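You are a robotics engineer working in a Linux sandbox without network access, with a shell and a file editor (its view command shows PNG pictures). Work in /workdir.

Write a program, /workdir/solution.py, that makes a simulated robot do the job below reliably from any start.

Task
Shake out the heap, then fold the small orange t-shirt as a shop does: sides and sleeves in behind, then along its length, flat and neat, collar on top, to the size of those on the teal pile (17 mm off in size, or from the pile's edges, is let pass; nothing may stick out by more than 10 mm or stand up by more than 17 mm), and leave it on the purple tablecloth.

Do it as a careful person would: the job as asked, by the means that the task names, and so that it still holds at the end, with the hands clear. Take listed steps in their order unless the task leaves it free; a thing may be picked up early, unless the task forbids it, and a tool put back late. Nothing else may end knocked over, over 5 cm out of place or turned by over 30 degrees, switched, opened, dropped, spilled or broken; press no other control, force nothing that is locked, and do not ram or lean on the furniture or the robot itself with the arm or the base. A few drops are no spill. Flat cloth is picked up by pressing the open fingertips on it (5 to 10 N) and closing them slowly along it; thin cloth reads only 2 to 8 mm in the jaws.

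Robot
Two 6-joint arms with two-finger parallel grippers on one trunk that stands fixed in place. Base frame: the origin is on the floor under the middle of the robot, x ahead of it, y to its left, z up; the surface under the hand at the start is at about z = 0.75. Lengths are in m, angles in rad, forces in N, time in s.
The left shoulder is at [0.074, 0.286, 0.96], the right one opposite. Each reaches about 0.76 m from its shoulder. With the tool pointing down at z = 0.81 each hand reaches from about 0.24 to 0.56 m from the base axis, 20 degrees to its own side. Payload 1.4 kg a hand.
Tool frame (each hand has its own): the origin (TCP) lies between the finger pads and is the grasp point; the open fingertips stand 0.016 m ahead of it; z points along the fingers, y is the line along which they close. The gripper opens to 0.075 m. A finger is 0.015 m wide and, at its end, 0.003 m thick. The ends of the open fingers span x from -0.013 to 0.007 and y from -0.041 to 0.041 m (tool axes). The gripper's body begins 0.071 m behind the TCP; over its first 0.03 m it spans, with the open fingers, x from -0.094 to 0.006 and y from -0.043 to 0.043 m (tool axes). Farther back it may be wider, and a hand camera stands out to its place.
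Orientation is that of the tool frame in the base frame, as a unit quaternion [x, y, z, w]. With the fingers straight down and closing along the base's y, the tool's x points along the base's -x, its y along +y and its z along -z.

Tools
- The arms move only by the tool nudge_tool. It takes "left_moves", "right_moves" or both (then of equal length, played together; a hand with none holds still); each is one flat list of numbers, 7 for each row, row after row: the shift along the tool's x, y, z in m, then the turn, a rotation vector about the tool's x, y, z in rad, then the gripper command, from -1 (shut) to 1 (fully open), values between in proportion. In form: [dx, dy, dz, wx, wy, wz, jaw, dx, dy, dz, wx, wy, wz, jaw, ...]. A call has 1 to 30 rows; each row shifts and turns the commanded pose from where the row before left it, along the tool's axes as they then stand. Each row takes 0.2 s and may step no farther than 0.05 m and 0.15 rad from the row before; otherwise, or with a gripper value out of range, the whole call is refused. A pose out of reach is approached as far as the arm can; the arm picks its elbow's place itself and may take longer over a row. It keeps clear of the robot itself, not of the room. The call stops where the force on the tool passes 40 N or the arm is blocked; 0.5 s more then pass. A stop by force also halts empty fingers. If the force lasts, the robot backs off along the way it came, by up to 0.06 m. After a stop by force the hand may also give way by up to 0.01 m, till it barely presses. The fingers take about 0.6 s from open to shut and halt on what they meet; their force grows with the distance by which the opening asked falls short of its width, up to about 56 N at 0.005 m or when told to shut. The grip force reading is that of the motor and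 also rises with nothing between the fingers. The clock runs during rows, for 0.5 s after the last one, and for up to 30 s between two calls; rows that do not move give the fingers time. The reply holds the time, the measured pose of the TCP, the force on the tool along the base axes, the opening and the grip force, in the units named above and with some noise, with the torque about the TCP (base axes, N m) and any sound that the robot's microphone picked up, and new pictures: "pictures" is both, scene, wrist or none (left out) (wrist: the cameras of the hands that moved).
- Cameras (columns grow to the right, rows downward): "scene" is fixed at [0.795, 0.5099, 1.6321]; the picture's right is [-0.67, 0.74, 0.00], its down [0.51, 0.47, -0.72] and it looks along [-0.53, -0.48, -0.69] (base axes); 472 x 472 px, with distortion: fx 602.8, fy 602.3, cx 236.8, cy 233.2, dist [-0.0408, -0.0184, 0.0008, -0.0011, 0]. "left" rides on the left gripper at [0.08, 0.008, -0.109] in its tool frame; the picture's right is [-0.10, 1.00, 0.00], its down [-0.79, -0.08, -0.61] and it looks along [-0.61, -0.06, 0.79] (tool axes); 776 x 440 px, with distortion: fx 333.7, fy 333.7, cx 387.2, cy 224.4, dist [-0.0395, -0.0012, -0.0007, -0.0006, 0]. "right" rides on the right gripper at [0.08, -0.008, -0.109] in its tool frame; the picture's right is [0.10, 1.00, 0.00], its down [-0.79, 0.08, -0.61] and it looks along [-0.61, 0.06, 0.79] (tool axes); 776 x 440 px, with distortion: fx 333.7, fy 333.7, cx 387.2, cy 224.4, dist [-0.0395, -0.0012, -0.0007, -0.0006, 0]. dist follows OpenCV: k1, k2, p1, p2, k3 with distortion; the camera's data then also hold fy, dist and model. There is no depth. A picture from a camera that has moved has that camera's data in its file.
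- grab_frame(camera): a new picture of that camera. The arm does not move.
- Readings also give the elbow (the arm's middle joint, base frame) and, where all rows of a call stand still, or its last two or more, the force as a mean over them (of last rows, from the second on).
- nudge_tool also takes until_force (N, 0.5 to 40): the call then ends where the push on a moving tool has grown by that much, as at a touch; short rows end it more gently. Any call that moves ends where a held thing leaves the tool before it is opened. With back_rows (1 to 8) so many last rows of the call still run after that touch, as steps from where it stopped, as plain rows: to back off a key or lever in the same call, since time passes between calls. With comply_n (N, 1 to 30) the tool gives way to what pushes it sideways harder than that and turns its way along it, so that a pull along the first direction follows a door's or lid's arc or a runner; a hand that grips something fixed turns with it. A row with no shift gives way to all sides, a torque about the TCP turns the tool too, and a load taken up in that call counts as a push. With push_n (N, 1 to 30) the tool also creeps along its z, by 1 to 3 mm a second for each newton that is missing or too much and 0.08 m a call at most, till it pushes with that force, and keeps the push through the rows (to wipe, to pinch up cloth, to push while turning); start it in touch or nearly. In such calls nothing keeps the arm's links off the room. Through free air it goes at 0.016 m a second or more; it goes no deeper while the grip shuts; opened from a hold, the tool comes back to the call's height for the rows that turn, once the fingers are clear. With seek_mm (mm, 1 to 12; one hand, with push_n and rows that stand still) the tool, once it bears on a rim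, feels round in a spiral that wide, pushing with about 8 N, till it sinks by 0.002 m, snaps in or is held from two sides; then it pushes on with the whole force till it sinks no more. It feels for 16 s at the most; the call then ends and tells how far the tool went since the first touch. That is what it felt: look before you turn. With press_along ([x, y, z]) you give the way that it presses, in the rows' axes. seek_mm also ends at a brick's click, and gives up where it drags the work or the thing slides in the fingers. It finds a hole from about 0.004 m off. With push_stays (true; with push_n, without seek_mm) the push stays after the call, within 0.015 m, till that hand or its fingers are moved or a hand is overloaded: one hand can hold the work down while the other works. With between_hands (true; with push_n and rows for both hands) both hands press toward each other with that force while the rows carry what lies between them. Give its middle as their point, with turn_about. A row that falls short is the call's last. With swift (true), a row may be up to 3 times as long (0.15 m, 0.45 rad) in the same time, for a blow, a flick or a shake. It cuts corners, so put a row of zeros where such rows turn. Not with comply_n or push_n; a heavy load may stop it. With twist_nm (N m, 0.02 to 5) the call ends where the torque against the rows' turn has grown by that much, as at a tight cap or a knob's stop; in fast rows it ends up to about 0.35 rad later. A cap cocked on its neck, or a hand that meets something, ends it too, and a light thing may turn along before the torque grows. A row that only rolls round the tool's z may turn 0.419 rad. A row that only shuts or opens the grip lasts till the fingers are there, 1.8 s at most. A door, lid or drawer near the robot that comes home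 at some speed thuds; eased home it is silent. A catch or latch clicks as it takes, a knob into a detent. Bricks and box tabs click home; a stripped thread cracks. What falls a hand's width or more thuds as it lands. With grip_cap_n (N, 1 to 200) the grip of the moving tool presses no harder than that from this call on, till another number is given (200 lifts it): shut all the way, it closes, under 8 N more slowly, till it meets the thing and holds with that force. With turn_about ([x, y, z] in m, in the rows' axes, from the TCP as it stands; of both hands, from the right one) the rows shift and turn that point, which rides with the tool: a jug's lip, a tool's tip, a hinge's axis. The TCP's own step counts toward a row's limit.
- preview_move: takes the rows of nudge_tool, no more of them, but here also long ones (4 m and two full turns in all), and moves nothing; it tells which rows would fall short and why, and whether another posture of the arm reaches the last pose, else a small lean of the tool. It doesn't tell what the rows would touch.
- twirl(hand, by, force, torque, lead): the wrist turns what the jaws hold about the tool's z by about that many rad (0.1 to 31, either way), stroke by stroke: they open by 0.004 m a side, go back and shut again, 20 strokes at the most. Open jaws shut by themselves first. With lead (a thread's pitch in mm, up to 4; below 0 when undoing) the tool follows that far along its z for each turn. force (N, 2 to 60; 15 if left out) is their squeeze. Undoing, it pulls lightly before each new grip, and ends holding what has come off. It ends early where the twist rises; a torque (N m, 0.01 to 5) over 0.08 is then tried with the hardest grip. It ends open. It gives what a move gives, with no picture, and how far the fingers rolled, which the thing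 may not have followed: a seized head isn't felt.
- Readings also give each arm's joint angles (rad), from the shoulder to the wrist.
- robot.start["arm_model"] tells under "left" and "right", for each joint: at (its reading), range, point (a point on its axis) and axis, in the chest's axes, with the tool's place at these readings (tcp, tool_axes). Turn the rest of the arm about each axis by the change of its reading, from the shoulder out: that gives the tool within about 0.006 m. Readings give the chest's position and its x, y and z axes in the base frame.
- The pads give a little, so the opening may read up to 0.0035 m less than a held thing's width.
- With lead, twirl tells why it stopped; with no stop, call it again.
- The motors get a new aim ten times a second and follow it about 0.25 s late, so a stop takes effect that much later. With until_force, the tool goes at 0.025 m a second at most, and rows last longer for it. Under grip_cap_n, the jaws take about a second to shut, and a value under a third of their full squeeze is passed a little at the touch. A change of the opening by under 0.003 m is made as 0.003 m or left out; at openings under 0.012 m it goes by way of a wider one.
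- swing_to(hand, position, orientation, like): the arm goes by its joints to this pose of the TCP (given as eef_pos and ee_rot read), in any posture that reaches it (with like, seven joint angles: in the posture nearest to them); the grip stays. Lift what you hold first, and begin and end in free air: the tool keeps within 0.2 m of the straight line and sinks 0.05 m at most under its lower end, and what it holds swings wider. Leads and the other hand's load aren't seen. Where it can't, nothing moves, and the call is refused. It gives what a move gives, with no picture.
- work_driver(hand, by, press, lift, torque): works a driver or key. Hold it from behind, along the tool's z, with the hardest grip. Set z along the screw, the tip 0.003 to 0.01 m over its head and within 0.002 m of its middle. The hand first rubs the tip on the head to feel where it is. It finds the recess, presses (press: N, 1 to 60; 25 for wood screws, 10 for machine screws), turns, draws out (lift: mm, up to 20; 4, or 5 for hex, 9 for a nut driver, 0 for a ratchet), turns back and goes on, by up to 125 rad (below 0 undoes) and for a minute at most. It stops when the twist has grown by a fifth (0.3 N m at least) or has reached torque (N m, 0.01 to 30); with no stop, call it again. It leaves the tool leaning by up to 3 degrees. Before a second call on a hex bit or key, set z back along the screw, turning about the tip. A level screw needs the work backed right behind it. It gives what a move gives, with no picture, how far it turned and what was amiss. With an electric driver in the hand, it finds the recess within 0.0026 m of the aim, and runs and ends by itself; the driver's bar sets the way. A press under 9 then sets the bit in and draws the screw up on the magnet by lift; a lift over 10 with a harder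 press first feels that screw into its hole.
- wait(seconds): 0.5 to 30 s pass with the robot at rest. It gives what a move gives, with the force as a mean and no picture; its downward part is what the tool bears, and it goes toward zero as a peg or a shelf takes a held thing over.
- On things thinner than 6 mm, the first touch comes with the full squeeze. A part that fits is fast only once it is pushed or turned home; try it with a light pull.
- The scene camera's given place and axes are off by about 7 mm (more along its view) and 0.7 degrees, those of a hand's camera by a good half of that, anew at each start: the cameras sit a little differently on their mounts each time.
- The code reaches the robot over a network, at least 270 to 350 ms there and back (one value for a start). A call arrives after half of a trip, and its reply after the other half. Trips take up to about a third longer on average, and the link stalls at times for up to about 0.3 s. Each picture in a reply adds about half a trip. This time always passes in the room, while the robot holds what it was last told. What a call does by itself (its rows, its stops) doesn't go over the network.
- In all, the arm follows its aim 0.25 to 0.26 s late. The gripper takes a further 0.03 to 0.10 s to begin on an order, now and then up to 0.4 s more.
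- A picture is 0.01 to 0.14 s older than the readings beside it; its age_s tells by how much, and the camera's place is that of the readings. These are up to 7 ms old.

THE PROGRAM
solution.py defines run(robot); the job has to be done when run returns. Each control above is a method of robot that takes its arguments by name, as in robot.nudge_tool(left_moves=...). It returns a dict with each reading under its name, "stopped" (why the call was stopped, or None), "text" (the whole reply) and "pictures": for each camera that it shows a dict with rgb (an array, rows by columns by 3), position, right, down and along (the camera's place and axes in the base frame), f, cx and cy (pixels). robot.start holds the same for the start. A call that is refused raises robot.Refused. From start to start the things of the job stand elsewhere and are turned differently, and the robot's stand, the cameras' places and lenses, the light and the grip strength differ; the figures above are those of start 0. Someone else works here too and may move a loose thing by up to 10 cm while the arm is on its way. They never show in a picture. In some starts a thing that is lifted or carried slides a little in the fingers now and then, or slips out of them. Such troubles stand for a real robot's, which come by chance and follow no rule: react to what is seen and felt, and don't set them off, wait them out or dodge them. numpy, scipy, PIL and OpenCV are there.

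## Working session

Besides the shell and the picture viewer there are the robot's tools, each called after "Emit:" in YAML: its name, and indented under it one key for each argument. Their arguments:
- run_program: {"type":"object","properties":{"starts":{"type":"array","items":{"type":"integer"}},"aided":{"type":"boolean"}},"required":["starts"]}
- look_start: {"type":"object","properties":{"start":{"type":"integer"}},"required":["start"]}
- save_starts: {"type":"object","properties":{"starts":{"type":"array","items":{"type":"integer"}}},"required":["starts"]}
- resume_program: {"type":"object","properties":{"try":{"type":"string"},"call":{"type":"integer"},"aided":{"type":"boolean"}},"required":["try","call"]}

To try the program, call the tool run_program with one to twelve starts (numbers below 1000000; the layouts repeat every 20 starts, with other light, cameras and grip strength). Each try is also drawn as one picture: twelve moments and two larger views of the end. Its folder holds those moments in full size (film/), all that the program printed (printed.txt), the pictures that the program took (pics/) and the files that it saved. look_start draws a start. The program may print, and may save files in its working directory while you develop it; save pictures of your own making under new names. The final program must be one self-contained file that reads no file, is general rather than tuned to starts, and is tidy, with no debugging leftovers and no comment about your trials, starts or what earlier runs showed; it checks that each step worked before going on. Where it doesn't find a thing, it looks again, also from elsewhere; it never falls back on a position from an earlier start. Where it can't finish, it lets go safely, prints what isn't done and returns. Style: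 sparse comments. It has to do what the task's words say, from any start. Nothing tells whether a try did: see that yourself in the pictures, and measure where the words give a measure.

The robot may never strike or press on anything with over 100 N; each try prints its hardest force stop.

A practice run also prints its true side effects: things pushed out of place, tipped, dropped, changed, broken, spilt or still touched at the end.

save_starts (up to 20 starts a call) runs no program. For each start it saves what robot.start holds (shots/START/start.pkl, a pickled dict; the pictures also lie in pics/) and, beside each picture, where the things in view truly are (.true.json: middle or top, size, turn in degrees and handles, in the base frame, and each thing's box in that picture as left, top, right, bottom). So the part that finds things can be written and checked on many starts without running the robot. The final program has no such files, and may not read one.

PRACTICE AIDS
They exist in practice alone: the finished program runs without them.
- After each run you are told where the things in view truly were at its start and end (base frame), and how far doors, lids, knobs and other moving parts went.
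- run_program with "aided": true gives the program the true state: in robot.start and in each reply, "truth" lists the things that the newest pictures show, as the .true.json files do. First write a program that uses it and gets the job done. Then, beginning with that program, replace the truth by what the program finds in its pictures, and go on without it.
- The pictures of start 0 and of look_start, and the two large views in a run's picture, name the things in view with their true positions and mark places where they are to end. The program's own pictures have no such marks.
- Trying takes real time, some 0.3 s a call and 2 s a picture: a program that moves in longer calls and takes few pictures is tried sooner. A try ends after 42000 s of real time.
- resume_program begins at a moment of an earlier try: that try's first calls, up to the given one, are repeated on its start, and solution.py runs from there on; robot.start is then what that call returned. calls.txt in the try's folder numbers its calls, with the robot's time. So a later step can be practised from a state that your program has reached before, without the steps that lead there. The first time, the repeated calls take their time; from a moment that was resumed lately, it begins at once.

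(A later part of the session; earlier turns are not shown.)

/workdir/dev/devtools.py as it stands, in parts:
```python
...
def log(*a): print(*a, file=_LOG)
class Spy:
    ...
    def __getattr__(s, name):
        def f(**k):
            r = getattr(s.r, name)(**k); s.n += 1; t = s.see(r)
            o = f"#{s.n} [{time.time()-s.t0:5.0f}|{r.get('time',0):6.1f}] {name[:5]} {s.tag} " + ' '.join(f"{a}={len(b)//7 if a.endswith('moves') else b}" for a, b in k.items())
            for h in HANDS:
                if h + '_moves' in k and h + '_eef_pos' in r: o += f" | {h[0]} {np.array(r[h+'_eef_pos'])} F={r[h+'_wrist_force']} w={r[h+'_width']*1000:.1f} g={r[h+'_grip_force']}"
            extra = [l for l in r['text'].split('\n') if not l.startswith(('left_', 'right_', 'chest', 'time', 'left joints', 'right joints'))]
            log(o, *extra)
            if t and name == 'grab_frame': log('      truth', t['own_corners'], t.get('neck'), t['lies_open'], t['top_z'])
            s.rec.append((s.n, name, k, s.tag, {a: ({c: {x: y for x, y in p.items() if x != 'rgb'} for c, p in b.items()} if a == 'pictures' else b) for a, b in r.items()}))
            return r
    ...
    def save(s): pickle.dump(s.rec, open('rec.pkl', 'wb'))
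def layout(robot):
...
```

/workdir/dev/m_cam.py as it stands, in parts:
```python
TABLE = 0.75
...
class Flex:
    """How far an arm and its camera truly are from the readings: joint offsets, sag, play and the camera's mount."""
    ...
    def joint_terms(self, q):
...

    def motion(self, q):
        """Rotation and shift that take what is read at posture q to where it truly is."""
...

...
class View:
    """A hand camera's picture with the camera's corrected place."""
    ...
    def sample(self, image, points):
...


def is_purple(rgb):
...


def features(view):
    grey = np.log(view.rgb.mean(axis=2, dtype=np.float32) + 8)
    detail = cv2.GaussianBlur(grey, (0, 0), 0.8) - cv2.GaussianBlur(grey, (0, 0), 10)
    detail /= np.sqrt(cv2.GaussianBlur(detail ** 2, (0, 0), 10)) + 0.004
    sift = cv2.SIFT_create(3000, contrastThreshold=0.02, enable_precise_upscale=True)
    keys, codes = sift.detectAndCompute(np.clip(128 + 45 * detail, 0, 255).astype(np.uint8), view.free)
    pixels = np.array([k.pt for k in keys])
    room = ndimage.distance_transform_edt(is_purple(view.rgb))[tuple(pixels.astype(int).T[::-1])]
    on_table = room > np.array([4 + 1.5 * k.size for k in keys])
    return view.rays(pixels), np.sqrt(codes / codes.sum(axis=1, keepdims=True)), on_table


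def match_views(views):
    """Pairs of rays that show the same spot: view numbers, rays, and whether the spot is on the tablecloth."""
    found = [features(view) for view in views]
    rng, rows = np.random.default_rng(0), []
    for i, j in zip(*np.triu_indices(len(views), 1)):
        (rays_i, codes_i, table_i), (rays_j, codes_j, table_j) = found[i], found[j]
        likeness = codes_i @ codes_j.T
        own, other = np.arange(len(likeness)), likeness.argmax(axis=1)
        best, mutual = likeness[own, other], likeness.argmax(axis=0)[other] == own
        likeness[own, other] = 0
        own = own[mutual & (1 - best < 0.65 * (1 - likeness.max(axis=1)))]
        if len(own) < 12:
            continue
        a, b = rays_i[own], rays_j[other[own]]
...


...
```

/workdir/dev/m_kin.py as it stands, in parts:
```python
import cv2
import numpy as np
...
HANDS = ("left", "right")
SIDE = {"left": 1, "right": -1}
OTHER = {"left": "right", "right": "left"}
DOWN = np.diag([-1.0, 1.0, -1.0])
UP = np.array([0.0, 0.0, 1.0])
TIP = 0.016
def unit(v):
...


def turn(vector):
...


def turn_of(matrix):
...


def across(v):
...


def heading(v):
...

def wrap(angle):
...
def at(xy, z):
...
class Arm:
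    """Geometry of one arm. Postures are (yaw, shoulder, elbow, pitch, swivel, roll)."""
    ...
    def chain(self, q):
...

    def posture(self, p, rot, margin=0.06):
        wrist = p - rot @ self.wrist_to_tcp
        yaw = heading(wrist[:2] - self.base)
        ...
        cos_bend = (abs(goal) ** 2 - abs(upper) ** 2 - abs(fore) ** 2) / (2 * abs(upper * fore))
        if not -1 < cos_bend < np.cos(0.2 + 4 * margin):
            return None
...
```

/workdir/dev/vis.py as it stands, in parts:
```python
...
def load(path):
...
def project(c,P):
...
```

View /workdir/pics/a.png

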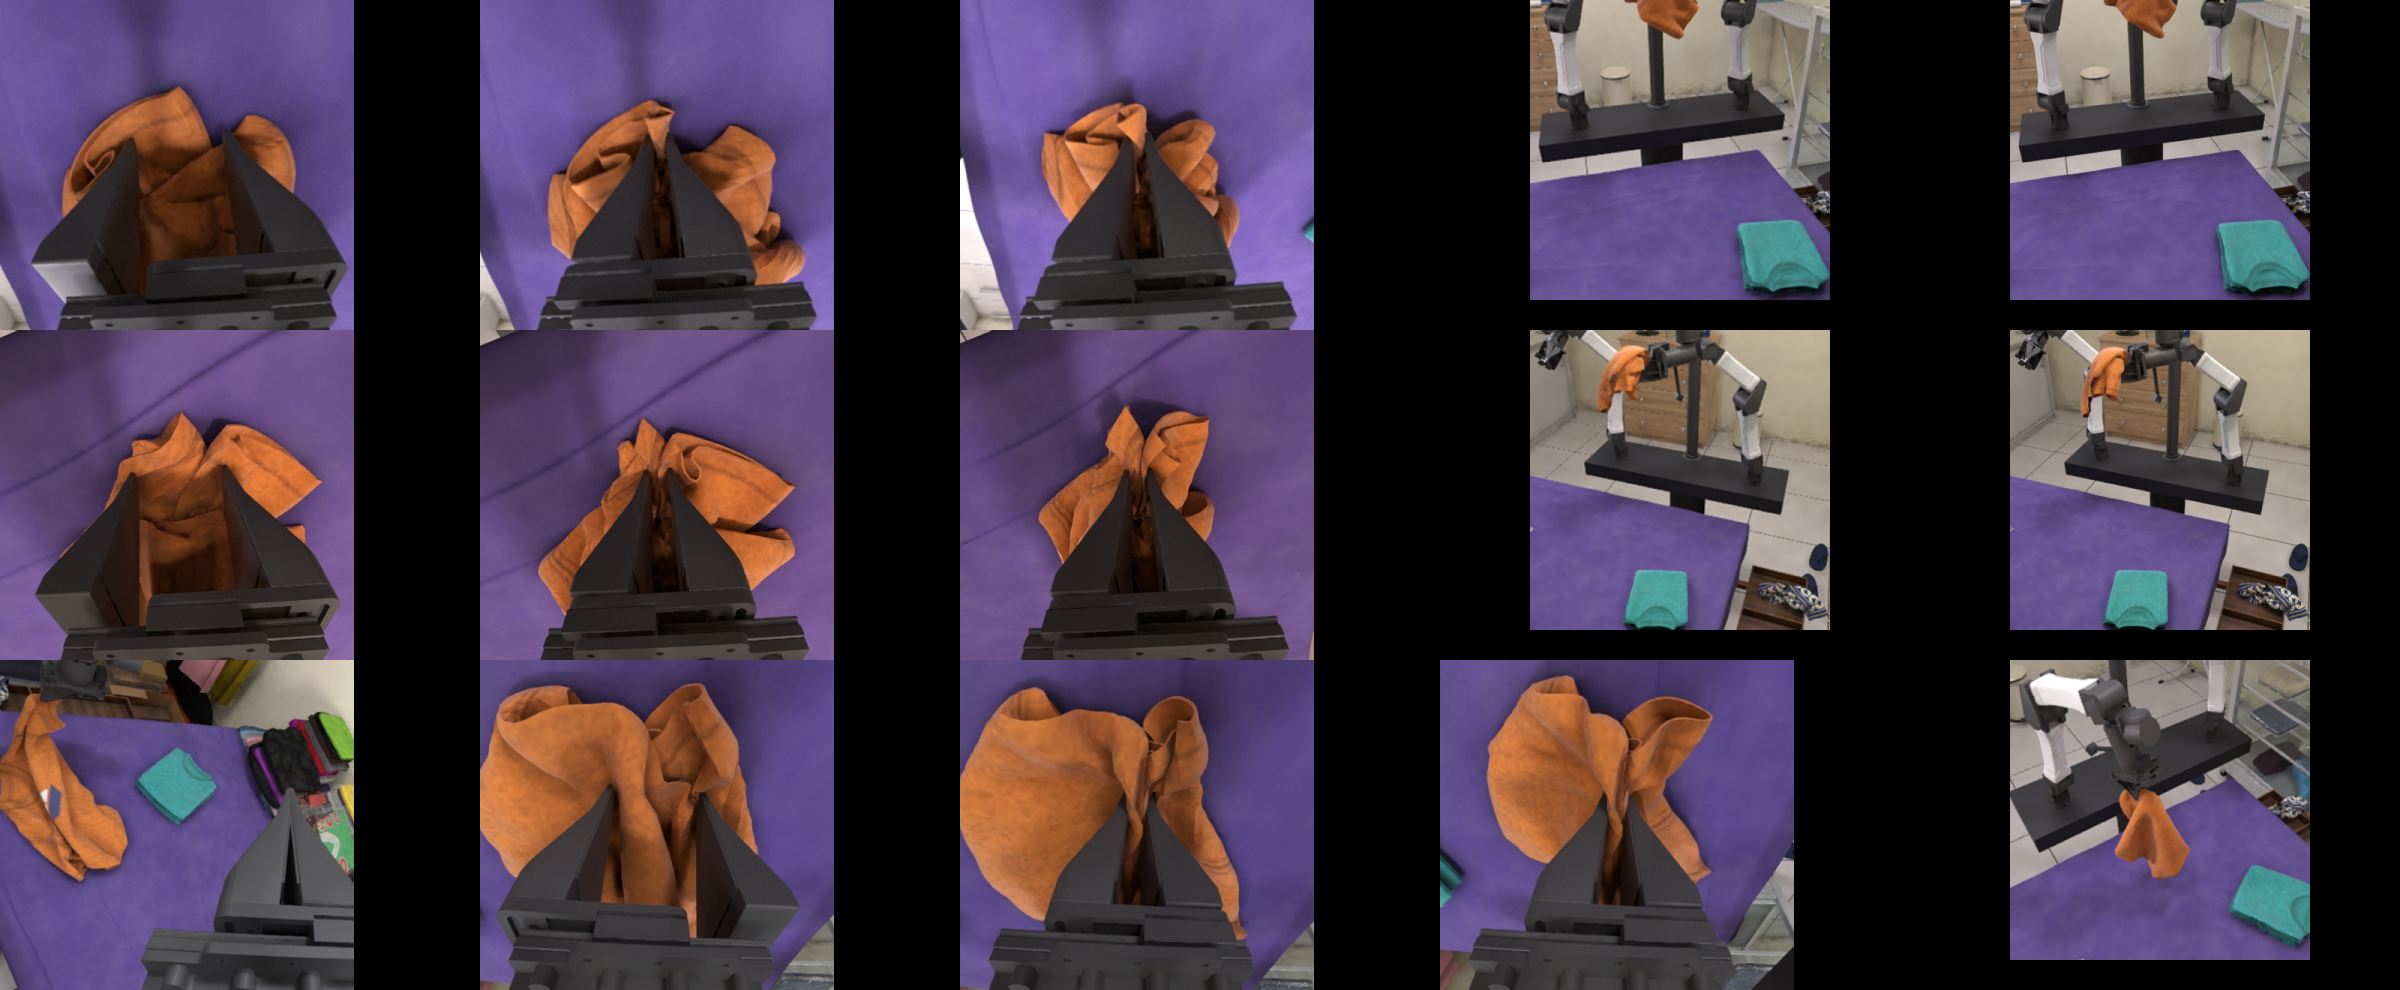

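```bash
cd /workdir/dev; python3 - <<'EOF'
import vis,numpy as np
from scipy.optimize import least_squares
def tri(obs):
    cs=[(vis.load(f'../shots/{s}/pics/000_scene.png'),(np.array(uv)-[s%5*377.6,s//5*377.5])/0.8) for s,uv in obs]
    r=least_squares(lambda P:np.concatenate([vis.project(c,P)-uv for c,uv in cs]),[0.1,0,0.9]); print(r.x.round(3),r.fun.round(1))
tri([(12,(1090,912)),(9,(1876,572)),(6,(738,613))]); tri([(12,(1087,932)),(9,(1866,594)),(6,(733,630))])
EOF
python3 - <<'EOF'
import re
s=open('/workdir/dev/m_kin.py').read()
s=s.replace('''    def posture(self, p, rot, margin=0.06):
        wrist''','''    def solve(self, p, rot):
        """The posture for a pose, and how far the elbow then is from straight."""
        wrist''')
s=s[:s.index('        if not -1 < cos_bend')]+'''        bend = np.arccos(np.clip(cos_bend, -1, 1))
        elbow = bend - np.angle(upper / fore)
        shoulder = np.angle((upper + fore * np.exp(-1j * elbow)) / goal)
        swivel, roll = np.arcsin(np.clip(m[1, 0], -1, 1)), np.arctan2(-m[1, 2], m[1, 1])
        return self.zero + self.signs * [yaw, shoulder, elbow, wrap(pitch - shoulder - elbow), swivel, roll], bend

    def reaches(self, p, rot, margin=0.06):
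        q, bend = self.solve(p, rot)
        return bend > 0.2 + 3 * margin and np.all((q > self.limits[:, 0] + margin) & (q < self.limits[:, 1] - margin))
'''
open('/workdir/dev/m_kin.py','w').write(s)
s=open('/workdir/dev/m_cam.py').read()
s=s.replace('SIFT_create(3000','SIFT_create(2000').replace('''best, mutual = likeness[own, other], likeness.argmax(axis=0)[other] == own
''','''best = likeness[own, other]
        mutual = best >= likeness.max(axis=0)[other]
''')
open('/workdir/dev/m_cam.py','w').write(s)
EOF
cat > m_rig.py <<'EOF'


HAND_BALLS = np.array([[0, 0, -0.01, 0.03], [-0.044, 0, -0.09, 0.068], [-0.044, 0, -0.18, 0.055], [0.08, 0, -0.112, 0.03]])
MOUNT_BOX = np.array([[-0.2, -0.42, 0.84], [0.135, 0.42, 0.91]])


class Setback(Exception):
    """A step did not work; the hands have to let go and look again."""


def grip_frame(yaw, lean=0.0):
    """Fingers down, the hand's camera facing along yaw, the fingertips leaning that way."""
    return turn(yaw * UP) @ turn([0, -lean, 0]) @ DOWN


def jaw_for(width):
    return float(np.clip(2 * width / 0.075 - 1, -1, 1))


def clear_of_mount(p, rot):
    centres = p + HAND_BALLS[:, :3] @ rot.T
    return np.all(np.linalg.norm(centres - np.clip(centres, *MOUNT_BOX), axis=1) > HAND_BALLS[:, 3] + 0.012)


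def hands_gap(a, b):
    centres = [p + HAND_BALLS[:, :3] @ rot.T for p, rot in (a, b)]
    return np.min(np.linalg.norm(centres[0][:, None] - centres[1], axis=2) - HAND_BALLS[:, 3] - HAND_BALLS[:, 3:])


def between(a, b, share):
    return a[0] + (b[0] - a[0]) * share, a[1] @ turn(turn_of(a[1].T @ b[1]) * share)


def distance(a, b):
    return np.linalg.norm(a[0] - b[0]), np.arccos(np.clip((np.sum(a[1] * b[1]) - 1) / 2, -1, 1))


class Rig:
    """Moves both arms through true poses in the base frame."""

    def __init__(self, robot):
        self.robot = robot
        self.state = robot.start
        self.arms = {h: Arm(self.state["arm_model"][h], self.state["chest position"]) for h in HANDS}
        self.flex = {h: Flex(self.arms[h]) for h in HANDS}
        self.jaw = {h: jaw_for(self.width(h)) if self.width(h) > 0.012 else -1.0 for h in HANDS}
        self.aim, self.sent = {}, {}
        self.take_readings(HANDS)

    def reading(self, hand):
        return np.array(self.state[hand + "_eef_pos"]), Rotation.from_quat(self.state[hand + "_ee_rot"]).as_matrix()

    def joints(self, hand):
        return np.array(self.state[hand + "_joint angles"])[self.arms[hand].used]

    def width(self, hand):
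        return self.state[hand + "_width"]

    def pose(self, hand):
        (p, rot), (error, shift) = self.reading(hand), self.flex[hand].motion(self.joints(hand))
        return error @ p + shift, error @ rot

    def take_readings(self, hands):
        for hand in hands:
            self.aim[hand], self.sent[hand] = self.pose(hand), self.reading(hand)

    def view(self, hand):
        picture = self.state["pictures"].get(hand) or self.robot.grab_frame(camera=hand)["pictures"][hand]
        return View(picture, hand, self.joints(hand), self.width(hand), self.flex[hand])

    def row(self, hand, p, rot, jaw, longest):
        self.aim[hand], self.jaw[hand] = (p, rot), jaw
        flex, q = self.flex[hand], self.arms[hand].solve(p, rot)[0]
        error, shift = flex.motion(q - flex.joint_terms(q) @ flex.values[:-6])
        old, new = self.sent[hand], (error.T @ (p - shift), error.T @ rot)
        length, angle = distance(old, new)
        self.sent[hand] = new = between(old, new, min(1, longest / max(length, angle / 3, 1e-9)))
        return [float(x) for x in np.round([*old[1].T @ (new[0] - old[0]), *turn_of(old[1].T @ new[1]), jaw], 6)]

    def play(self, paths, **options):
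        """Runs rows of (position, rotation, jaw)."""
        count = max(map(len, paths.values()))
        longest = 0.149 if options.get("swift") else 0.0498
        for first in range(0, count, 30):
            moves = {h + "_moves": [x for i in range(first, min(count, first + 30))
                                    for x in self.row(h, *path[min(i, len(path) - 1)], longest)]
                     for h, path in paths.items()}
            self.state = self.robot.nudge_tool(**moves, **options)
            length, angle = np.max([distance(self.reading(h), self.sent[h]) for h in paths], axis=0)
            trouble = self.state["stopped"] or ("short by" in self.state["text"] and "a pose was out of reach")
            if not trouble and "push_n" not in options and (length > 0.035 or angle > 0.15):
                trouble = "a hand did not follow"
            if trouble or "push_n" in options:
                self.take_readings(paths)
            if trouble:
                raise Setback(trouble)

    def reachable(self, hand, p, rot):
        """The given rotation, changed just enough for the arm to reach p."""
        arm = self.arms[hand]
        outward = heading(p[:2] - arm.base)
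        axis = turn(outward * UP) @ [0, -1, 0]
        for share in np.linspace(0, 1, 11):
            base = between((p, rot), (p, grip_frame(outward)), share)[1]
            for lean in np.radians([*range(0, 130, 2), *range(-2, -40, -2)]):
                if arm.reaches(p, turn(axis * lean) @ base):
                    return turn(axis * lean) @ base
        raise Setback(f"the {hand} hand cannot reach {np.round(p, 2)}")

    def follow(self, tracks, step, jaws=None, **options):
        """Thins out finely sampled poses to rows of at most the given step and runs them."""
        limit = np.array([step, 0.42 if options.get("swift") else 0.14])
        paths = {h: [self.aim[h]] for h in tracks}

        def stride(i):
            return np.max([distance(track[i], paths[h][-1]) / limit for h, track in tracks.items()])

        count = len(next(iter(tracks.values())))
        for i in range(count):
            if i == count - 1 or stride(i + 1) > 1:
                parts = max(1, int(np.ceil(stride(i))))
                for hand, track in tracks.items():
                    paths[hand] += [between(paths[hand][-1], track[i], (k + 1) / parts) for k in range(parts)]
        jaws = {**self.jaw, **(jaws or {})}
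        self.play({h: [(*pose, jaws[h]) for pose in path[1:]] for h, path in paths.items()}, **options)

    def move(self, ways, step=0.048, jaws=None, **options):
        """Straight lines through each hand's waypoints (position, wished rotation), in step with each other."""
        ways = {h: [self.aim[h]] + [(p, self.reachable(h, p, rot)) for p, rot in way] for h, way in ways.items()}
        tracks = {h: [] for h in ways}
        for k in range(1, len(next(iter(ways.values())))):
            span = max(np.dot(distance(way[k - 1], way[k]), [1, 0.3]) for way in ways.values())
            for hand, way in ways.items():
                for share in np.linspace(0, 1, 2 + int(8 * span / step))[1:]:
                    p, rot = between(way[k - 1], way[k], share)
                    tracks[hand].append((p, rot if self.arms[hand].reaches(p, rot, 0.02) else self.reachable(hand, p, rot)))
        self.follow(tracks, step, jaws, **options)

    def swing(self, postures, jaws=None):
        """Goes by the joints, never lower than the way's lower end."""
        tracks = {}
        for hand, goal in postures.items():
            arm = self.arms[hand]
            track = [arm.chain(q)[:2] for q in np.linspace(arm.solve(*self.aim[hand])[0], goal, 200)]
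            floor = min(track[0][0][2], track[-1][0][2])
            tracks[hand] = [(at(p, max(p[2], floor)), rot) for p, rot in track[1:]]
        self.follow(tracks, 0.048, jaws)
EOF
cat > m_map.py <<'EOF'


CELL = 0.002
ORIGIN = np.array([0.1, -0.68])
GRID = ORIGIN + CELL * np.moveaxis(np.indices((400, 540)), 0, -1)


def cell_of(xy):
    return (np.asarray(xy)[..., :2] - ORIGIN) / CELL


def lookup(field, xy):
    return ndimage.map_coordinates(field, np.moveaxis(np.atleast_2d(cell_of(xy)), -1, 0), float, order=1, mode="nearest")


def top_down(view, image, height):
    return view.sample(image, np.dstack([GRID, np.full(GRID.shape[:2], TABLE + height)]))


def disc(radius):
    size = 2 * int(round(radius / CELL)) + 1
    return cv2.getStructuringElement(cv2.MORPH_ELLIPSE, (size, size))


def largest(mask):
    labels, count = ndimage.label(mask)
    return labels == 1 + np.argmax(np.bincount(labels.ravel())[1:]) if count else mask


def outline(mask):
    contours = cv2.findContours(mask.astype(np.uint8), cv2.RETR_EXTERNAL, cv2.CHAIN_APPROX_NONE)[0]
    return ORIGIN + CELL * max(contours, key=len)[:, 0, ::-1]


def is_orange(rgb):
    r, g, b = np.moveaxis(cv2.GaussianBlur(rgb.astype(np.float32), (0, 0), 0.6) + 3, -1, 0)
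    core = (r > 1.75 * b) & (g > 1.05 * b) & (r > 1.2 * g)
    return (r > 1.3 * b) & (cv2.dilate(core.astype(np.uint8), np.ones((5, 5))) > 0)


def is_teal(rgb):
    r, g, b = np.moveaxis(cv2.GaussianBlur(rgb.astype(np.float32), (0, 0), 0.6) + 3, -1, 0)
    return (g > 1.2 * r) & (b > 1.1 * r) & (g > 0.78 * b) & (b > 0.7 * g)


def footprint(views, height=0.006):
    """The cells that some view shows as orange and none as bare tablecloth."""
    seen, bare = np.zeros((2, *GRID.shape[:2]), bool)
    for view in views:
        orange = is_orange(view.rgb)
        purple = (cv2.dilate(is_purple(view.rgb).astype(np.uint8), np.ones((7, 7))) > 0) & ~orange
        seen |= top_down(view, orange * view.free, height) > 0.5
        bare |= top_down(view, purple * view.free, height) > 0.5
    labels, count = ndimage.label(cv2.morphologyEx((seen & ~bare).astype(np.uint8), cv2.MORPH_OPEN, disc(0.002)))
    table = np.zeros(bare.shape, np.uint8)
    if bare.any():
        cv2.fillConvexPoly(table, cv2.convexHull(np.argwhere(bare)[:, ::-1]), 1)
    sizes = np.bincount(labels[cv2.erode(table, disc(0.02)) > 0], minlength=count + 2)[1:]
    if sizes.max() * CELL ** 2 < 0.001:
        raise Setback("the shirt is not in view")
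    return ndimage.binary_fill_holes(labels == 1 + sizes.argmax())


class Corner:
    """A tip of the outline, the way it points, and the share of cloth around it."""

    def __init__(self, tip, outward, fullness):
        self.tip, self.outward, self.fullness = tip, outward, fullness


def corners(mask):
    edge = outline(mask)
    fullness = sum(lookup(cv2.filter2D(mask.astype(np.float32), -1, disc(r) / disc(r).sum()), edge) for r in (0.016, 0.036)) / 2
    cloth, found = GRID[mask], []
    for i in np.argsort(fullness):
        if fullness[i] < 0.46 and all(np.linalg.norm(edge[i] - c.tip) > 0.035 for c in found):
            near = cloth[np.linalg.norm(cloth - edge[i], axis=1) < 0.036]
            found.append(Corner(edge[i], unit(edge[i] - near.mean(axis=0)), fullness[i]))
    return found
EOF
cat > m_hands.py <<'EOF'


OVERVIEW = {"left": np.array([-0.05, -0.05, 0.8, 1.37, 0.65, 1.92]), "right": np.array([-0.42, -0.05, 0.8, 1.37, 0.65, 1.92])}
TOUCH = TABLE + TIP
OPENING = 0.044
BITE = 0.017


class Hands:
    """Looking, pinching, stretching and letting go."""

    def __init__(self, robot):
        self.rig = Rig(robot)
        self.holding = set()

    def calibrate(self):
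        rig = self.rig
        views = self.look()
        stations = [((0.42, 0.22, 1.2), -0.9, 0.5), ((0.56, 0.1, 1.0), -0.2, 0.3), ((0.46, 0.2, 0.98), -1.3, -0.1),
                    ((0.3, 0.16, 0.98), -0.6, -0.1), ((0.36, 0.1, 0.97), 0.2, -0.2), ((0.42, 0.12, 0.97), 0.7, -0.1)]
        for (x, y, z), yaw, lean in stations:
            self.go({h: (np.array([x, SIDE[h] * (y + 0.06) - 0.06, z]), grip_frame(SIDE[h] * yaw, lean)) for h in HANDS})
            views += [rig.view(h) for h in HANDS]
        agreeing = calibrate(views, rig.flex)
        note("calibrated", agreeing, rig.flex["left"].values[:6], rig.flex["right"].values[:6])  # DEV
        for hand, arm in rig.arms.items():
            arm.limits = arm.limits + rig.flex[hand].values[:6, None]
        rig.take_readings(HANDS)
        return views

    def go(self, poses, jaws=None):
        rig = self.rig
        rig.swing({h: rig.arms[h].solve(p, rig.reachable(h, p, rot))[0] for h, (p, rot) in poses.items()}, jaws)

    def look(self, hands=HANDS):
        self.rig.swing({h: OVERVIEW[h] for h in hands}, dict.fromkeys(hands, -1.0))
        return [self.rig.view(h) for h in hands]

    def grips(self, hand, corner, bite=BITE):
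        """Ways to take a corner, as (cost, position, rotation), the best first."""
        arm, p = self.rig.arms[hand], at(corner.tip - bite * corner.outward, TOUCH)
        found = []
        for skew in np.radians(np.arange(-170, 181, 10)):
            behind = abs(skew) > np.pi / 2
            for lean in np.radians([0, 10, 20, 30, 38, -10]):
                rot = grip_frame(heading(corner.outward) + skew, lean)
                if all(arm.reaches(p + z * UP, rot, 0.1) and clear_of_mount(p + z * UP, rot) for z in (0, 0.09)):
                    found.append((np.sin(skew) ** 2 * 2 + 0.7 * behind + (lean - 0.45 * behind) ** 2, p, rot))
        return sorted(found, key=lambda grip: grip[0])

    def plan_grips(self, targets):
        options = [self.grips(h, c)[:40] for h, c in targets.items()]
        for choice in sorted(itertools.product(*options), key=lambda grips: sum(g[0] for g in grips)):
            if len(choice) == 1 or hands_gap(choice[0][1:], choice[1][1:]) > 0.03:
                return sum(g[0] for g in choice), {h: g[1:] for h, g in zip(targets, choice)}
        return np.inf, None

    def take_corners(self, targets, hover=0.08):
        poses = self.plan_grips(targets)[1]
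        if poses is None:
            raise Setback("the corner is out of reach")
        self.go({h: (p + hover * UP, rot) for h, (p, rot) in poses.items()}, dict.fromkeys(poses, jaw_for(OPENING)))
        for hand, wanted in targets.items():
            view = self.rig.view(hand)
            near = [c for c in corners(footprint([view]))
                    if np.linalg.norm(c.tip - wanted.tip) < 0.035 and c.outward @ wanted.outward > 0.5]
            draw("hover", [view], [wanted], near)  # DEV
            if not near:
                raise Setback("the corner is no longer where it was seen")
            corner = min(near, key=lambda c: np.linalg.norm(c.tip - wanted.tip) + 0.1 * c.fullness)
            poses[hand] = at(corner.tip - BITE * corner.outward, TOUCH), poses[hand][1]
        self.pinch(poses)

    def pinch(self, poses, opening=OPENING, lift=0.04):
        rig = self.rig
        rig.move({h: [(p + 0.04 * UP, rot), (p + 0.003 * UP, rot)] for h, (p, rot) in poses.items()}, 0.025,
                 dict.fromkeys(poses, jaw_for(opening)))
        widths = [opening] * 3 + list(np.linspace(opening, 0, 7))
        self.holding |= set(poses)
        rig.play({h: [(rig.aim[h][0] - 2e-4 * (i + 1) * UP, rig.aim[h][1], jaw_for(w)) for i, w in enumerate(widths)]
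                  for h in poses}, push_n=6)
        rig.move({h: [(p + lift * UP, rot)] for h, (p, rot) in poses.items()}, 0.02)
        rig.take_readings(poses)
        self.check_hold()

    def check_hold(self):
        for hand in self.holding:
            if self.rig.width(hand) < 0.0007:
                raise Setback(f"the {hand} hand has lost the cloth")

    def carry(self, ways, step=0.048):
        self.rig.move(ways, step)
        self.check_hold()

    def shake(self, depth):
        rig = self.rig
        rig.play({h: [(rig.aim[h][0] - d * UP, rig.aim[h][1], -1.0) for d in [depth, 0] * 3] for h in self.holding}, swift=True)
        self.check_hold()

    def span(self):
        return np.linalg.norm(self.rig.pose("left")[0] - self.rig.pose("right")[0])

    def stretch(self):
        """Draws the hands apart until the cloth holds them back; returns their distance."""
        rig = self.rig
        line = unit(rig.aim["left"][0] - rig.aim["right"][0])
        while self.span() < 0.56:
            self.carry({h: [(rig.aim[h][0] + SIDE[h] * 0.016 * line, rig.aim[h][1])] for h in HANDS})
            lag = np.linalg.norm(rig.aim["left"][0] - rig.aim["right"][0]) - self.span()
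            pull = np.subtract(rig.state["right_wrist_force"], rig.state["left_wrist_force"]) @ line / 2
            note("  stretch", round(self.span(), 3), round(lag, 3), round(pull, 1))  # DEV
            if lag > 0.02 and pull > 2.5:
                break
        return self.span()

    def let_go(self, hands=HANDS):
        rig = self.rig
        hands = [h for h in hands if h in self.holding]
        self.holding -= set(hands)
        if hands:
            away = {h: -0.03 * unit(at(rig.aim[h][1][:, 0], 0)) for h in hands}
            rig.play({h: [(*rig.aim[h], jaw_for(OPENING))] for h in hands})
            rig.move({h: [(at(rig.aim[h][0] + away[h], max(rig.aim[h][0][2] + 0.04, TABLE + 0.12)), rig.aim[h][1])] for h in hands})
EOF
cat > m_open.py <<'EOF'


class Opener(Hands):
    """Gets the shirt from a heap to lying open."""

    def facing_out(self, hand, xy, z):
        return at(xy, z), grip_frame(heading(np.subtract(xy[:2], self.rig.arms[hand].base)))

    def take_any_corner(self, mask):
        middle = GRID[mask].mean(axis=0)
        rated = [(c.fullness - np.linalg.norm(c.tip - middle) + 0.1 * self.plan_grips({h: c})[0], h, c)
                 for c in corners(mask)[:8] for h in HANDS]
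        _, hand, corner = min(rated, key=lambda r: r[0])
        self.take_corners({hand: corner}, hover=0.12)
        return hand

    def hang_out(self, hand):
        """Shakes the shirt out from one hand and trails it onto the table; returns its tail and length."""
        top, end = {"left": ((0.44, -0.14), (0.29, 0.2)), "right": ((0.43, 0.07), (0.29, -0.3))}[hand]
        self.carry({hand: [self.facing_out(hand, self.rig.aim[hand][0], 1.08), self.facing_out(hand, top, 1.3)]})
        self.shake(0.08)
        self.carry({hand: [self.facing_out(hand, top, 1.26), (at(end, 0.88), grip_frame(SIDE[hand] * 0.9))]}, 0.04)
        views = self.look([OTHER[hand]])
        along = unit(np.subtract(top, end))
        tail = max(corners(footprint(views)), key=lambda c: (c.tip - end) @ along - 0.25 * c.fullness)
        draw("tail", views, corners(footprint(views)), [tail])  # DEV
        return tail, np.hypot(np.linalg.norm(tail.tip - end), 0.88 - TOUCH)

    def take_ends(self, mask):
        """Hands the shirt from tail to tail until it is held by two points that lie farthest apart."""
        hand = self.take_any_corner(mask)
        for turn_no in range(5):
            self.rig.swing({OTHER[hand]: np.r_[-0.85, OVERVIEW[hand][1:]]})
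            tail, length = self.hang_out(hand)
            note("hang", hand, round(length, 3), "w", self.rig.width(hand), "full", round(tail.fullness, 2))  # DEV
            self.take_corners({OTHER[hand]: tail})
            if turn_no and length > 0.43 or turn_no == 4:
                return hand
            self.let_go([hand])
            hand = OTHER[hand]

    def pair(self, stations, span, splay, facing=0.0):
        sideways = turn(facing * UP)[:, 1]
        return {h: [(np.array(p) + SIDE[h] * span / 2 * sideways, grip_frame(facing + SIDE[h] * splay)) for p in stations]
                for h in HANDS}

    def spread(self, away=False):
        wide = self.span() > 0.37
        splay, y = (1.1, -0.13) if wide else (0.5, -0.17)
        self.carry(self.pair([(0.4, y, 1.02)], min(self.span(), 0.42), splay))
        span = self.stretch() - 0.005
        note("span", span)  # DEV
        high = 1.11 if span > 0.43 else 1.22
        if away:
            self.carry(self.pair([(0.32, y, high + 0.03)], span, splay))
            self.shake(0.06)
            self.carry(self.pair([(0.22, y, high)], span, splay), 0.03)
            self.carry(self.pair([(0.26, y, 1.13), (0.58, y - 0.03, 0.83), (0.62, y - 0.03, 0.82)], span, 0), 0.035)
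        else:
            self.carry(self.pair([(0.6, y - 0.02, high + 0.03)], span, splay / 2))
            self.shake(0.06)
            self.carry(self.pair([(0.6, y - 0.02, high - 0.04), (0.29, y, 0.83), (0.255, y, 0.79)], span, splay), 0.035)
        ends = {h: self.rig.pose(h)[0][:2] for h in HANDS}
        self.let_go()
        return ends

    def take_neighbours(self, mask, ends, clean):
        """Takes the tip that hung lowest between the last two grips, and one of those."""
        tips = corners(mask)
        normal = unit(across(ends["left"] - ends["right"]))
        rated = []
        for apex in sorted(tips, key=lambda c: 0.4 * c.fullness - abs((c.tip - ends["left"]) @ normal))[:2]:
            for side in HANDS:
                end = min(tips, key=lambda c: np.linalg.norm(c.tip - ends[side]) + 0.2 * c.fullness)
                merit = 0.4 * (apex.fullness + end.fullness) - abs((apex.tip - ends["left"]) @ normal)
                merit += 0.03 * (side != clean) + 0.04 * (np.linalg.norm(apex.tip - end.tip) > 0.37)
                targets = {side: end, OTHER[side]: apex}
                rated.append((merit + 0.03 * self.plan_grips(targets)[0], targets))
        self.take_corners(min(rated, key=lambda r: r[0])[1])
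EOF
sed -i 's/^import cv2$/import itertools\n\nimport cv2/' m_kin.py
cat >> devtools.py <<'EOF'
cv2.setNumThreads(1)
note = log
SPY = []; _DN = [0]
def draw(tag, views, a=(), b=(), polys=()):
    _DN[0] += 1; name = f'd{_DN[0]:02d}_{tag}'; t = SPY[0].shirt if SPY else None
    if 'hover' not in tag: pickle.dump(([dict(v.__dict__, flex=None, free=np.packbits(v.free), rgb=cv2.imencode('.png', v.rgb)[1]) for v in views], t, SPY[0].n), open(name + '.pkl', 'wb'))
    im = top_down(views[0], views[0].rgb, 0.006).astype(np.uint8)
    px = lambda p: tuple(int(round(x)) for x in cell_of(np.array(p))[::-1])
    for cs, col in ((a, (255, 255, 255)), (b, (0, 255, 0))):
        for c in cs: cv2.line(im, px(c.tip), px(c.tip + 0.025 * c.outward), col)
    for P in polys: cv2.polylines(im, [np.array([px(p) for p in P])], True, (0, 255, 255))
    im = np.ascontiguousarray(im[::-1, ::-1])
    if t:
        for k, p in zip('ABSTn', t['own_corners'] + [t['neck']]):
            u, v = px(p); cv2.putText(im, k, (im.shape[1] - u - 4, im.shape[0] - v + 4), 0, 0.4, (0, 0, 0))
    cv2.putText(im, f'{os.path.basename(os.getcwd())} {name} #{SPY[0].n}', (60, 70), 0, 0.5, (255, 255, 255))
    cv2.imwrite(name + '.png', im[..., ::-1]); log('   ->', name)
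def dev_run(robot, body):
    k = layout(robot) if robot.start['time'] == 0 else -1
    robot = Spy(robot); SPY.append(robot); log(os.getcwd(), k)
    try: body(robot, k)
    except Exception: log(traceback.format_exc())
    finally: robot.save(); log('END cpu', round(time.process_time()))
def save_cal(w): pickle.dump({h: w.rig.flex[h].values for h in HANDS}, open('cal.pkl', 'wb'))
def load_cal(w, run):
    for h, v in pickle.load(open(f'/workdir/runs/{run}/cal.pkl', 'rb')).items():
        w.rig.flex[h].values = v; w.rig.arms[h].limits = w.rig.arms[h].limits + v[:6, None]
    w.rig.take_readings(HANDS); save_cal(w)
EOF
cat > e3.py <<'EOF'
def body(robot,k):
    w=Opener(robot); v=w.calibrate(); save_cal(w); draw('cal',v)
    ends=None; n=0
    for i in range(6):
        try:
            w.let_go()
            views=w.look(); mask=footprint(views); draw('look',views,corners(mask)); note('area',mask.sum()*CELL**2,robot.shirt['lies_open'])
            if robot.shirt['lies_open']>0.8 or w.rig.state['time']>290: break
            if ends is None:
                clean=w.take_ends(mask); ends=w.spread(); n=0
            else:
                e,ends=ends,None
                w.take_neighbours(mask,e,clean); ends=w.spread(away=k%2==0); n+=1
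                if n==2: ends=None
        except Setback as e: note('SETBACK',e)
def run(robot): dev_run(robot,body)
EOF
cat > build.sh <<'EOF'
#!/bin/bash
cd /workdir/dev; cat m_kin.py m_cam.py m_rig.py m_map.py $(ls m_shape.py 2>/dev/null) m_hands.py m_open.py $(ls m_fold.py 2>/dev/null) > lib.py
cat lib.py devtools.py $1 > ../solution.py; python3 -m py_compile ../solution.py; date
EOF
chmod +x build.sh; ./build.sh e3.py
cat > fake.py <<'EOF'
# kinematic stand-in for the robot, to catch refused rows and unreachable poses offline
import pickle,numpy as np
from scipy.spatial.transform import Rotation as Rot
import lib
lib.note=lambda *a:None; lib.draw=lambda *a,**k:None
class Fake:
    Refused=ValueError
    def __init__(s,n=0,verbose=True):
        s.start=pickle.load(open(f'/workdir/shots/{n}/start.pkl','rb')); s.s=dict(s.start); s.v=verbose
        s.arms={h:lib.Arm(s.start['arm_model'][h],s.start['chest position']) for h in lib.HANDS}
    def grab_frame(s,camera): return s.start
    def nudge_tool(s,**k):
        d=dict(s.s); P={h:(np.array(d[h+'_eef_pos']),Rot.from_quat(d[h+'_ee_rot']).as_matrix()) for h in lib.HANDS}
        rows={h:np.reshape(k[h+'_moves'],(-1,7)) for h in lib.HANDS if h+'_moves' in k}; n=len(list(rows.values())[0]); m=3 if k.get('swift') else 1; warn=set(); gap=1; cam=1
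        for i in range(n):
            for h,r in rows.items():
                r=r[i]; assert np.linalg.norm(r[:3])<=0.05*m and np.linalg.norm(r[3:6])<=0.15*m and abs(r[6])<=1
                p,R=P[h]; P[h]=p,R=p+R@r[:3],R@lib.turn(r[3:6]); d[h+'_width']=max(0.002,(r[6]+1)*0.0375)
                if not s.arms[h].reaches(p,R,0): warn.add(h+' REACH')
                if not lib.clear_of_mount(p,R): warn.add(h+' MOUNT')
                cam=min(cam,(p+R@[0.08,0,-0.109])[2]-0.75)
            gap=min(gap,lib.hands_gap(P['left'],P['right']))
        for h in rows:
            p,R=P[h]; d[h+'_eef_pos']=p; d[h+'_ee_rot']=Rot.from_matrix(R).as_quat(); d[h+'_joint angles']=np.insert(s.arms[h].solve(p,R)[0],2,0)
        d['time']+=n*0.2+0.9; s.s=d
        if s.v or warn or gap<0.02 or cam<0.04: print(n,*[f"{h[0]}{P[h][0].round(2)} z{P[h][1][:,2].round(1)} x{P[h][1][:,0].round(1)}" for h in rows],'gap %.2f cam %.2f'%(gap,cam),*warn)
        return d
EOF
cat > t1.py <<'EOF'
from fake import *
from lib import *
import time
np.set_printoptions(suppress=True)
lib.calibrate=lambda *a:0
w=Opener(Fake()); w.calibrate(); w.look()
m=np.zeros(GRID.shape[:2],np.uint8); cv2.fillPoly(m,[cell_of([[0.3,0.1],[0.45,0.12],[0.42,-0.1]])[:,::-1].astype(int)],1); lib.footprint=lambda *a:m>0
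for h in HANDS:
    print('--',h); w.look(); w.take_corners({h:corners(m>0)[0]}); w.rig.swing({OTHER[h]: np.r_[-0.85, OVERVIEW[h][1:]]}); t,l=w.hang_out(h); w.take_corners({OTHER[h]:t})
    print('spread'); w.stretch=lambda:0.46; w.spread()
for away in (0,1):
    print('away',away); w.go(dict(left=(np.array([0.27,0.1,0.8]),grip_frame(1.0)),right=(np.array([0.5,-0.1,0.8]),grip_frame(0)))); w.holding=set(HANDS); w.stretch=lambda:0.26; w.spread(away); w.look()
print(time.process_time())
EOF
python3 t1.py
```

```text
[0.037 0.468 0.805] [-18.   -3.9  20.3   8.  -11.2  -0.9]
[0.046 0.468 0.732] [-16.6  -1.6  22.1   6.  -13.5  -1.3]
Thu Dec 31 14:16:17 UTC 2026
16 l[0.33 0.16 1.38] z[ 0.6 -0.8 -0.3] x[-0.4 -0.6  0.7] r[ 0.36 -0.26  1.38] z[ 0.8  0.5 -0.3] x[-0.2  0.7  0.7] gap 0.08 cam 0.33
23 l[0.42 0.22 1.2 ] z[ 0.5 -0.4 -0.7] x[-0.4  0.6 -0.7] r[ 0.42 -0.34  1.2 ] z[ 0.7  0.3 -0.7] x[-0.3 -0.7 -0.6] gap 0.36 cam 0.47
7 l[0.56 0.1  1.  ] z[ 0.5 -0.2 -0.8] x[-0.8  0.1 -0.5] r[ 0.56 -0.22  1.  ] z[ 0.4  0.1 -0.9] x[-0.9 -0.2 -0.4] gap 0.19 cam 0.30
10 l[0.46 0.2  0.98] z[ 0.1  0.1 -1. ] x[-0.3  1.   0. ] r[ 0.46 -0.32  0.98] z[ 0.  -0.1 -1. ] x[-0.3 -1.   0.1] gap 0.20 cam 0.30
6 l[0.3  0.16 0.98] z[-0.1  0.1 -1. ] x[-0.8  0.6  0.1] r[ 0.3  -0.28  0.98] z[-0.1 -0.1 -1. ] x[-0.8 -0.6  0.1] gap 0.24 cam 0.34
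6 l[0.36 0.1  0.97] z[-0.1 -0.1 -1. ] x[-1.  -0.2  0.1] r[ 0.36 -0.22  0.97] z[-0.1  0.1 -1. ] x[-1.   0.2  0.1] gap 0.21 cam 0.34
4 l[0.42 0.12 0.97] z[-0.  -0.1 -1. ] x[-0.8 -0.6  0.1] r[ 0.42 -0.24  0.97] z[-0.   0.1 -1. ] x[-0.8  0.6  0.1] gap 0.22 cam 0.33
13 l[0.33 0.16 1.38] z[ 0.6 -0.8 -0.3] x[-0.4 -0.6  0.7] r[ 0.36 -0.26  1.38] z[ 0.8  0.5 -0.3] x[-0.2  0.7  0.7] gap 0.22 cam 0.36
-- left
1 l[0.33 0.16 1.38] z[ 0.6 -0.8 -0.3] x[-0.4 -0.6  0.7] r[ 0.36 -0.26  1.38] z[ 0.8  0.5 -0.3] x[-0.2  0.7  0.7] gap 0.37 cam 0.72
22 l[ 0.41 -0.08  0.85] z[ 0.1 -0.3 -0.9] x[-0.2  0.9 -0.3] gap 0.31 cam 0.17
4 l[ 0.41 -0.08  0.77] z[ 0.1 -0.3 -0.9] x[-0.2  0.9 -0.3] gap 0.35 cam 0.09
10 l[ 0.41 -0.08  0.77] z[ 0.1 -0.3 -0.9] x[-0.2  0.9 -0.3] gap 0.40 cam 0.09
2 l[ 0.41 -0.08  0.81] z[ 0.1 -0.3 -0.9] x[-0.2  0.9 -0.3] gap 0.36 cam 0.11
4 r[ 0.35 -0.39  1.38] z[ 0.9  0.1 -0.3] x[0.1 0.7 0.7] gap 0.38 cam 0.72
13 l[ 0.44 -0.14  1.3 ] z[ 0.7 -0.8  0. ] x[ 0. -0. -1.] gap 0.23 cam 0.17
6 l[ 0.44 -0.14  1.3 ] z[ 0.7 -0.8  0. ] x[ 0. -0. -1.] gap 0.23 cam 0.39
17 l[0.29 0.2  0.88] z[ 0. -0. -1.] x[-0.6 -0.8  0. ] gap 0.23 cam 0.24
4 r[ 0.36 -0.26  1.38] z[ 0.8  0.5 -0.3] x[-0.2  0.7  0.7] gap 0.51 cam 0.72
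14 r[ 0.41 -0.08  0.85] z[ 0.  0. -1.] x[-0.2  1.   0. ] gap 0.16 cam 0.21
4 r[ 0.41 -0.08  0.77] z[ 0.  0. -1.] x[-0.2  1.   0. ] gap 0.16 cam 0.13
10 r[ 0.41 -0.08  0.77] z[ 0.  0. -1.] x[-0.2  1.   0. ] gap 0.17 cam 0.13
2 r[ 0.41 -0.08  0.81] z[-0. -0. -1.] x[-0.2  1.  -0. ] gap 0.16 cam 0.15
spread
7 l[ 0.4  -0.01  1.02] z[ 0.2 -0.2 -1. ] x[-0.9 -0.5 -0.1] r[ 0.4  -0.33  1.02] z[ 0.1 -0.  -1. ] x[-0.9  0.5 -0.1] gap 0.15 cam 0.19
7 l[0.6  0.04 1.14] z[ 0.8 -0.4 -0.5] x[-0.6 -0.4 -0.7] r[ 0.6  -0.42  1.14] z[ 0.8 -0.2 -0.6] x[-0.5  0.2 -0.8] gap 0.22 cam 0.38
6 l[0.6  0.04 1.14] z[ 0.8 -0.4 -0.5] x[-0.6 -0.4 -0.7] r[ 0.6  -0.42  1.14] z[ 0.8 -0.2 -0.6] x[-0.5  0.2 -0.8] gap 0.36 cam 0.32
16 l[0.26 0.06 0.79] z[-0. -0. -1.] x[-0.9 -0.5  0. ] r[ 0.26 -0.4   0.79] z[ 0. -0. -1.] x[-0.9  0.5 -0. ] gap 0.32 cam 0.15
1 l[0.26 0.06 0.79] z[-0. -0. -1.] x[-0.9 -0.5  0. ] r[ 0.26 -0.4   0.79] z[ 0. -0. -1.] x[-0.9  0.5 -0. ] gap 0.32 cam 0.15
2 l[0.28 0.07 0.87] z[-0. -0. -1.] x[-0.9 -0.5  0. ] r[ 0.28 -0.41  0.87] z[ 0. -0. -1.] x[-0.9  0.5 -0. ] gap 0.33 cam 0.19
-- right
15 l[0.33 0.16 1.38] z[ 0.6 -0.8 -0.3] x[-0.4 -0.6  0.7] r[ 0.36 -0.26  1.38] z[ 0.8  0.5 -0.3] x[-0.2  0.7  0.7] gap 0.31 cam 0.24
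14 r[ 0.41 -0.08  0.85] z[ 0.  0. -1.] x[-0.2  1.   0. ] gap 0.32 cam 0.21
4 r[ 0.41 -0.08  0.77] z[ 0.  0. -1.] x[-0.2  1.  -0. ] gap 0.41 cam 0.13
10 r[ 0.41 -0.08  0.77] z[ 0.  0. -1.] x[-0.2  1.  -0. ] gap 0.45 cam 0.13
2 r[ 0.41 -0.08  0.81] z[-0. -0. -1.] x[-0.2  1.  -0. ] gap 0.42 cam 0.15
6 l[0.35 0.39 1.38] z[ 0.9 -0.1 -0.3] x[ 0.1 -0.7  0.7] gap 0.44 cam 0.72
22 r[0.43 0.07 1.3 ] z[ 0.7  0.7 -0.2] x[-0.1 -0.1 -1. ] gap 0.28 cam 0.18
6 r[0.43 0.07 1.3 ] z[ 0.7  0.7 -0.2] x[-0.1 -0.1 -1. ] gap 0.28 cam 0.41
16 r[ 0.29 -0.3   0.88] z[-0.  0. -1.] x[-0.6  0.8  0. ] gap 0.28 cam 0.24
6 l[0.33 0.16 1.38] z[ 0.6 -0.8 -0.3] x[-0.4 -0.6  0.7] gap 0.51 cam 0.72
14 l[0.44 0.11 0.85] z[ 0. -0. -1.] x[-0.7 -0.7  0. ] gap 0.26 cam 0.21
4 l[0.44 0.11 0.77] z[-0. -0. -1.] x[-0.7 -0.7  0. ] gap 0.27 cam 0.13
10 l[0.44 0.11 0.77] z[-0. -0. -1.] x[-0.7 -0.7  0. ] gap 0.28 cam 0.13
2 l[0.44 0.11 0.81] z[-0. -0. -1.] x[-0.7 -0.7  0. ] gap 0.27 cam 0.15
spread
5 l[0.4  0.08 1.02] z[ 0.1 -0.1 -1. ] x[-0.5 -0.9  0. ] r[ 0.4  -0.34  1.02] z[ 0.1 -0.  -1. ] x[-0.5  0.9 -0. ] gap 0.22 cam 0.21
8 l[0.6  0.08 1.14] z[ 0.8 -0.3 -0.5] x[-0.6 -0.6 -0.5] r[ 0.6  -0.38  1.14] z[ 0.8 -0.1 -0.6] x[-0.5  0.5 -0.7] gap 0.23 cam 0.38
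6 l[0.6  0.08 1.14] z[ 0.8 -0.3 -0.5] x[-0.6 -0.6 -0.5] r[ 0.6  -0.38  1.14] z[ 0.8 -0.1 -0.6] x[-0.5  0.5 -0.7] gap 0.33 cam 0.33
18 l[0.25 0.1  0.79] z[ 0.  0. -1.] x[-0.5 -0.9 -0. ] r[ 0.25 -0.36  0.79] z[-0.  0. -1.] x[-0.5  0.9  0. ] gap 0.25 cam 0.15
1 l[0.25 0.1  0.79] z[ 0.  0. -1.] x[-0.5 -0.9 -0. ] r[ 0.25 -0.36  0.79] z[-0.  0. -1.] x[-0.5  0.9  0. ] gap 0.25 cam 0.15
2 l[0.27 0.12 0.87] z[ 0.  0. -1.] x[-0.5 -0.9 -0. ] r[ 0.27 -0.38  0.87] z[-0.  0. -1.] x[-0.5  0.9  0. ] gap 0.28 cam 0.19
away 0
10 l[0.27 0.1  0.8 ] z[ 0. -0. -1.] x[-0.5 -0.8  0. ] r[ 0.5 -0.1  0.8] z[ 0.  0. -1.] x[-1.  0. -0.] gap 0.17 cam 0.16
8 l[ 0.4  -0.02  1.02] z[ 0.2 -0.2 -1. ] x[-0.9 -0.5 -0.1] r[ 0.4  -0.32  1.02] z[ 0.1 -0.  -1. ] x[-0.9  0.5 -0.1] gap 0.15 cam 0.19
10 l[ 0.6  -0.06  1.25] z[ 0.8 -0.6  0. ] x[-0.4 -0.6 -0.7] r[ 0.6  -0.32  1.25] z[ 1.  -0.  -0.3] x[-0.3  0.2 -0.9] gap 0.19 cam 0.38
6 l[ 0.6  -0.06  1.25] z[ 0.8 -0.6  0. ] x[-0.4 -0.6 -0.7] r[ 0.6  -0.32  1.25] z[ 1.  -0.  -0.3] x[-0.3  0.2 -0.9] gap 0.19 cam 0.39
19 l[ 0.26 -0.04  0.79] z[ 0.  0. -1.] x[-0.9 -0.5 -0. ] r[ 0.25 -0.3   0.79] z[ 0.  0. -1.] x[-0.9  0.5 -0. ] gap 0.12 cam 0.15
1 l[ 0.26 -0.04  0.79] z[ 0.  0. -1.] x[-0.9 -0.5 -0. ] r[ 0.25 -0.3   0.79] z[ 0.  0. -1.] x[-0.9  0.5 -0. ] gap 0.12 cam 0.15
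2 l[ 0.28 -0.03  0.87] z[ 0.  0. -1.] x[-0.9 -0.5 -0. ] r[ 0.28 -0.31  0.87] z[ 0.  0. -1.] x[-0.9  0.5 -0. ] gap 0.13 cam 0.19
15 l[0.33 0.16 1.38] z[ 0.6 -0.8 -0.3] x[-0.4 -0.6  0.7] r[ 0.36 -0.26  1.38] z[ 0.8  0.5 -0.3] x[-0.2  0.7  0.7] gap 0.14 cam 0.25
away 1
17 l[0.27 0.1  0.8 ] z[ 0. -0. -1.] x[-0.5 -0.8  0. ] r[ 0.5 -0.1  0.8] z[ 0.  0. -1.] x[-1.  0. -0.] gap 0.14 cam 0.16
8 l[ 0.4  -0.02  1.02] z[ 0.2 -0.2 -1. ] x[-0.9 -0.5 -0.1] r[ 0.4  -0.32  1.02] z[ 0.1 -0.  -1. ] x[-0.9  0.5 -0.1] gap 0.15 cam 0.19
6 l[ 0.32 -0.04  1.25] z[ 0.5 -0.6 -0.6] x[-0.8 -0.5 -0.1] r[ 0.32 -0.3   1.25] z[ 0.8  0.  -0.6] x[-0.5  0.5 -0.7] gap 0.19 cam 0.40
6 l[ 0.32 -0.04  1.25] z[ 0.5 -0.6 -0.6] x[-0.8 -0.5 -0.1] r[ 0.32 -0.3   1.25] z[ 0.8  0.  -0.6] x[-0.5  0.5 -0.7] gap 0.19 cam 0.45
4 l[ 0.22 -0.04  1.22] z[ 0.3 -0.6 -0.8] x[-0.9 -0.5  0. ] r[ 0.22 -0.3   1.22] z[ 0.8  0.  -0.6] x[-0.5  0.5 -0.7] gap 0.19 cam 0.47
20 l[ 0.62 -0.07  0.82] z[ 0.6 -0.4 -0.7] x[-0.8 -0.2 -0.6] r[ 0.62 -0.33  0.82] z[ 0.4 -0.  -0.9] x[-0.9 -0.  -0.4] gap 0.16 cam 0.09
1 l[ 0.62 -0.07  0.82] z[ 0.6 -0.4 -0.7] x[-0.8 -0.2 -0.6] r[ 0.62 -0.33  0.82] z[ 0.4 -0.  -0.9] x[-0.9 -0.  -0.4] gap 0.16 cam 0.09
2 l[ 0.65 -0.07  0.87] z[ 0.7 -0.5 -0.6] x[-0.7 -0.2 -0.7] r[ 0.65 -0.33  0.87] z[ 0.5 -0.  -0.8] x[-0.8 -0.  -0.5] gap 0.17 cam 0.12
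17 l[0.33 0.16 1.38] z[ 0.6 -0.8 -0.3] x[-0.4 -0.6  0.7] r[ 0.36 -0.26  1.38] z[ 0.8  0.5 -0.3] x[-0.2  0.7  0.7] gap 0.20 cam 0.16
4.532154594
```

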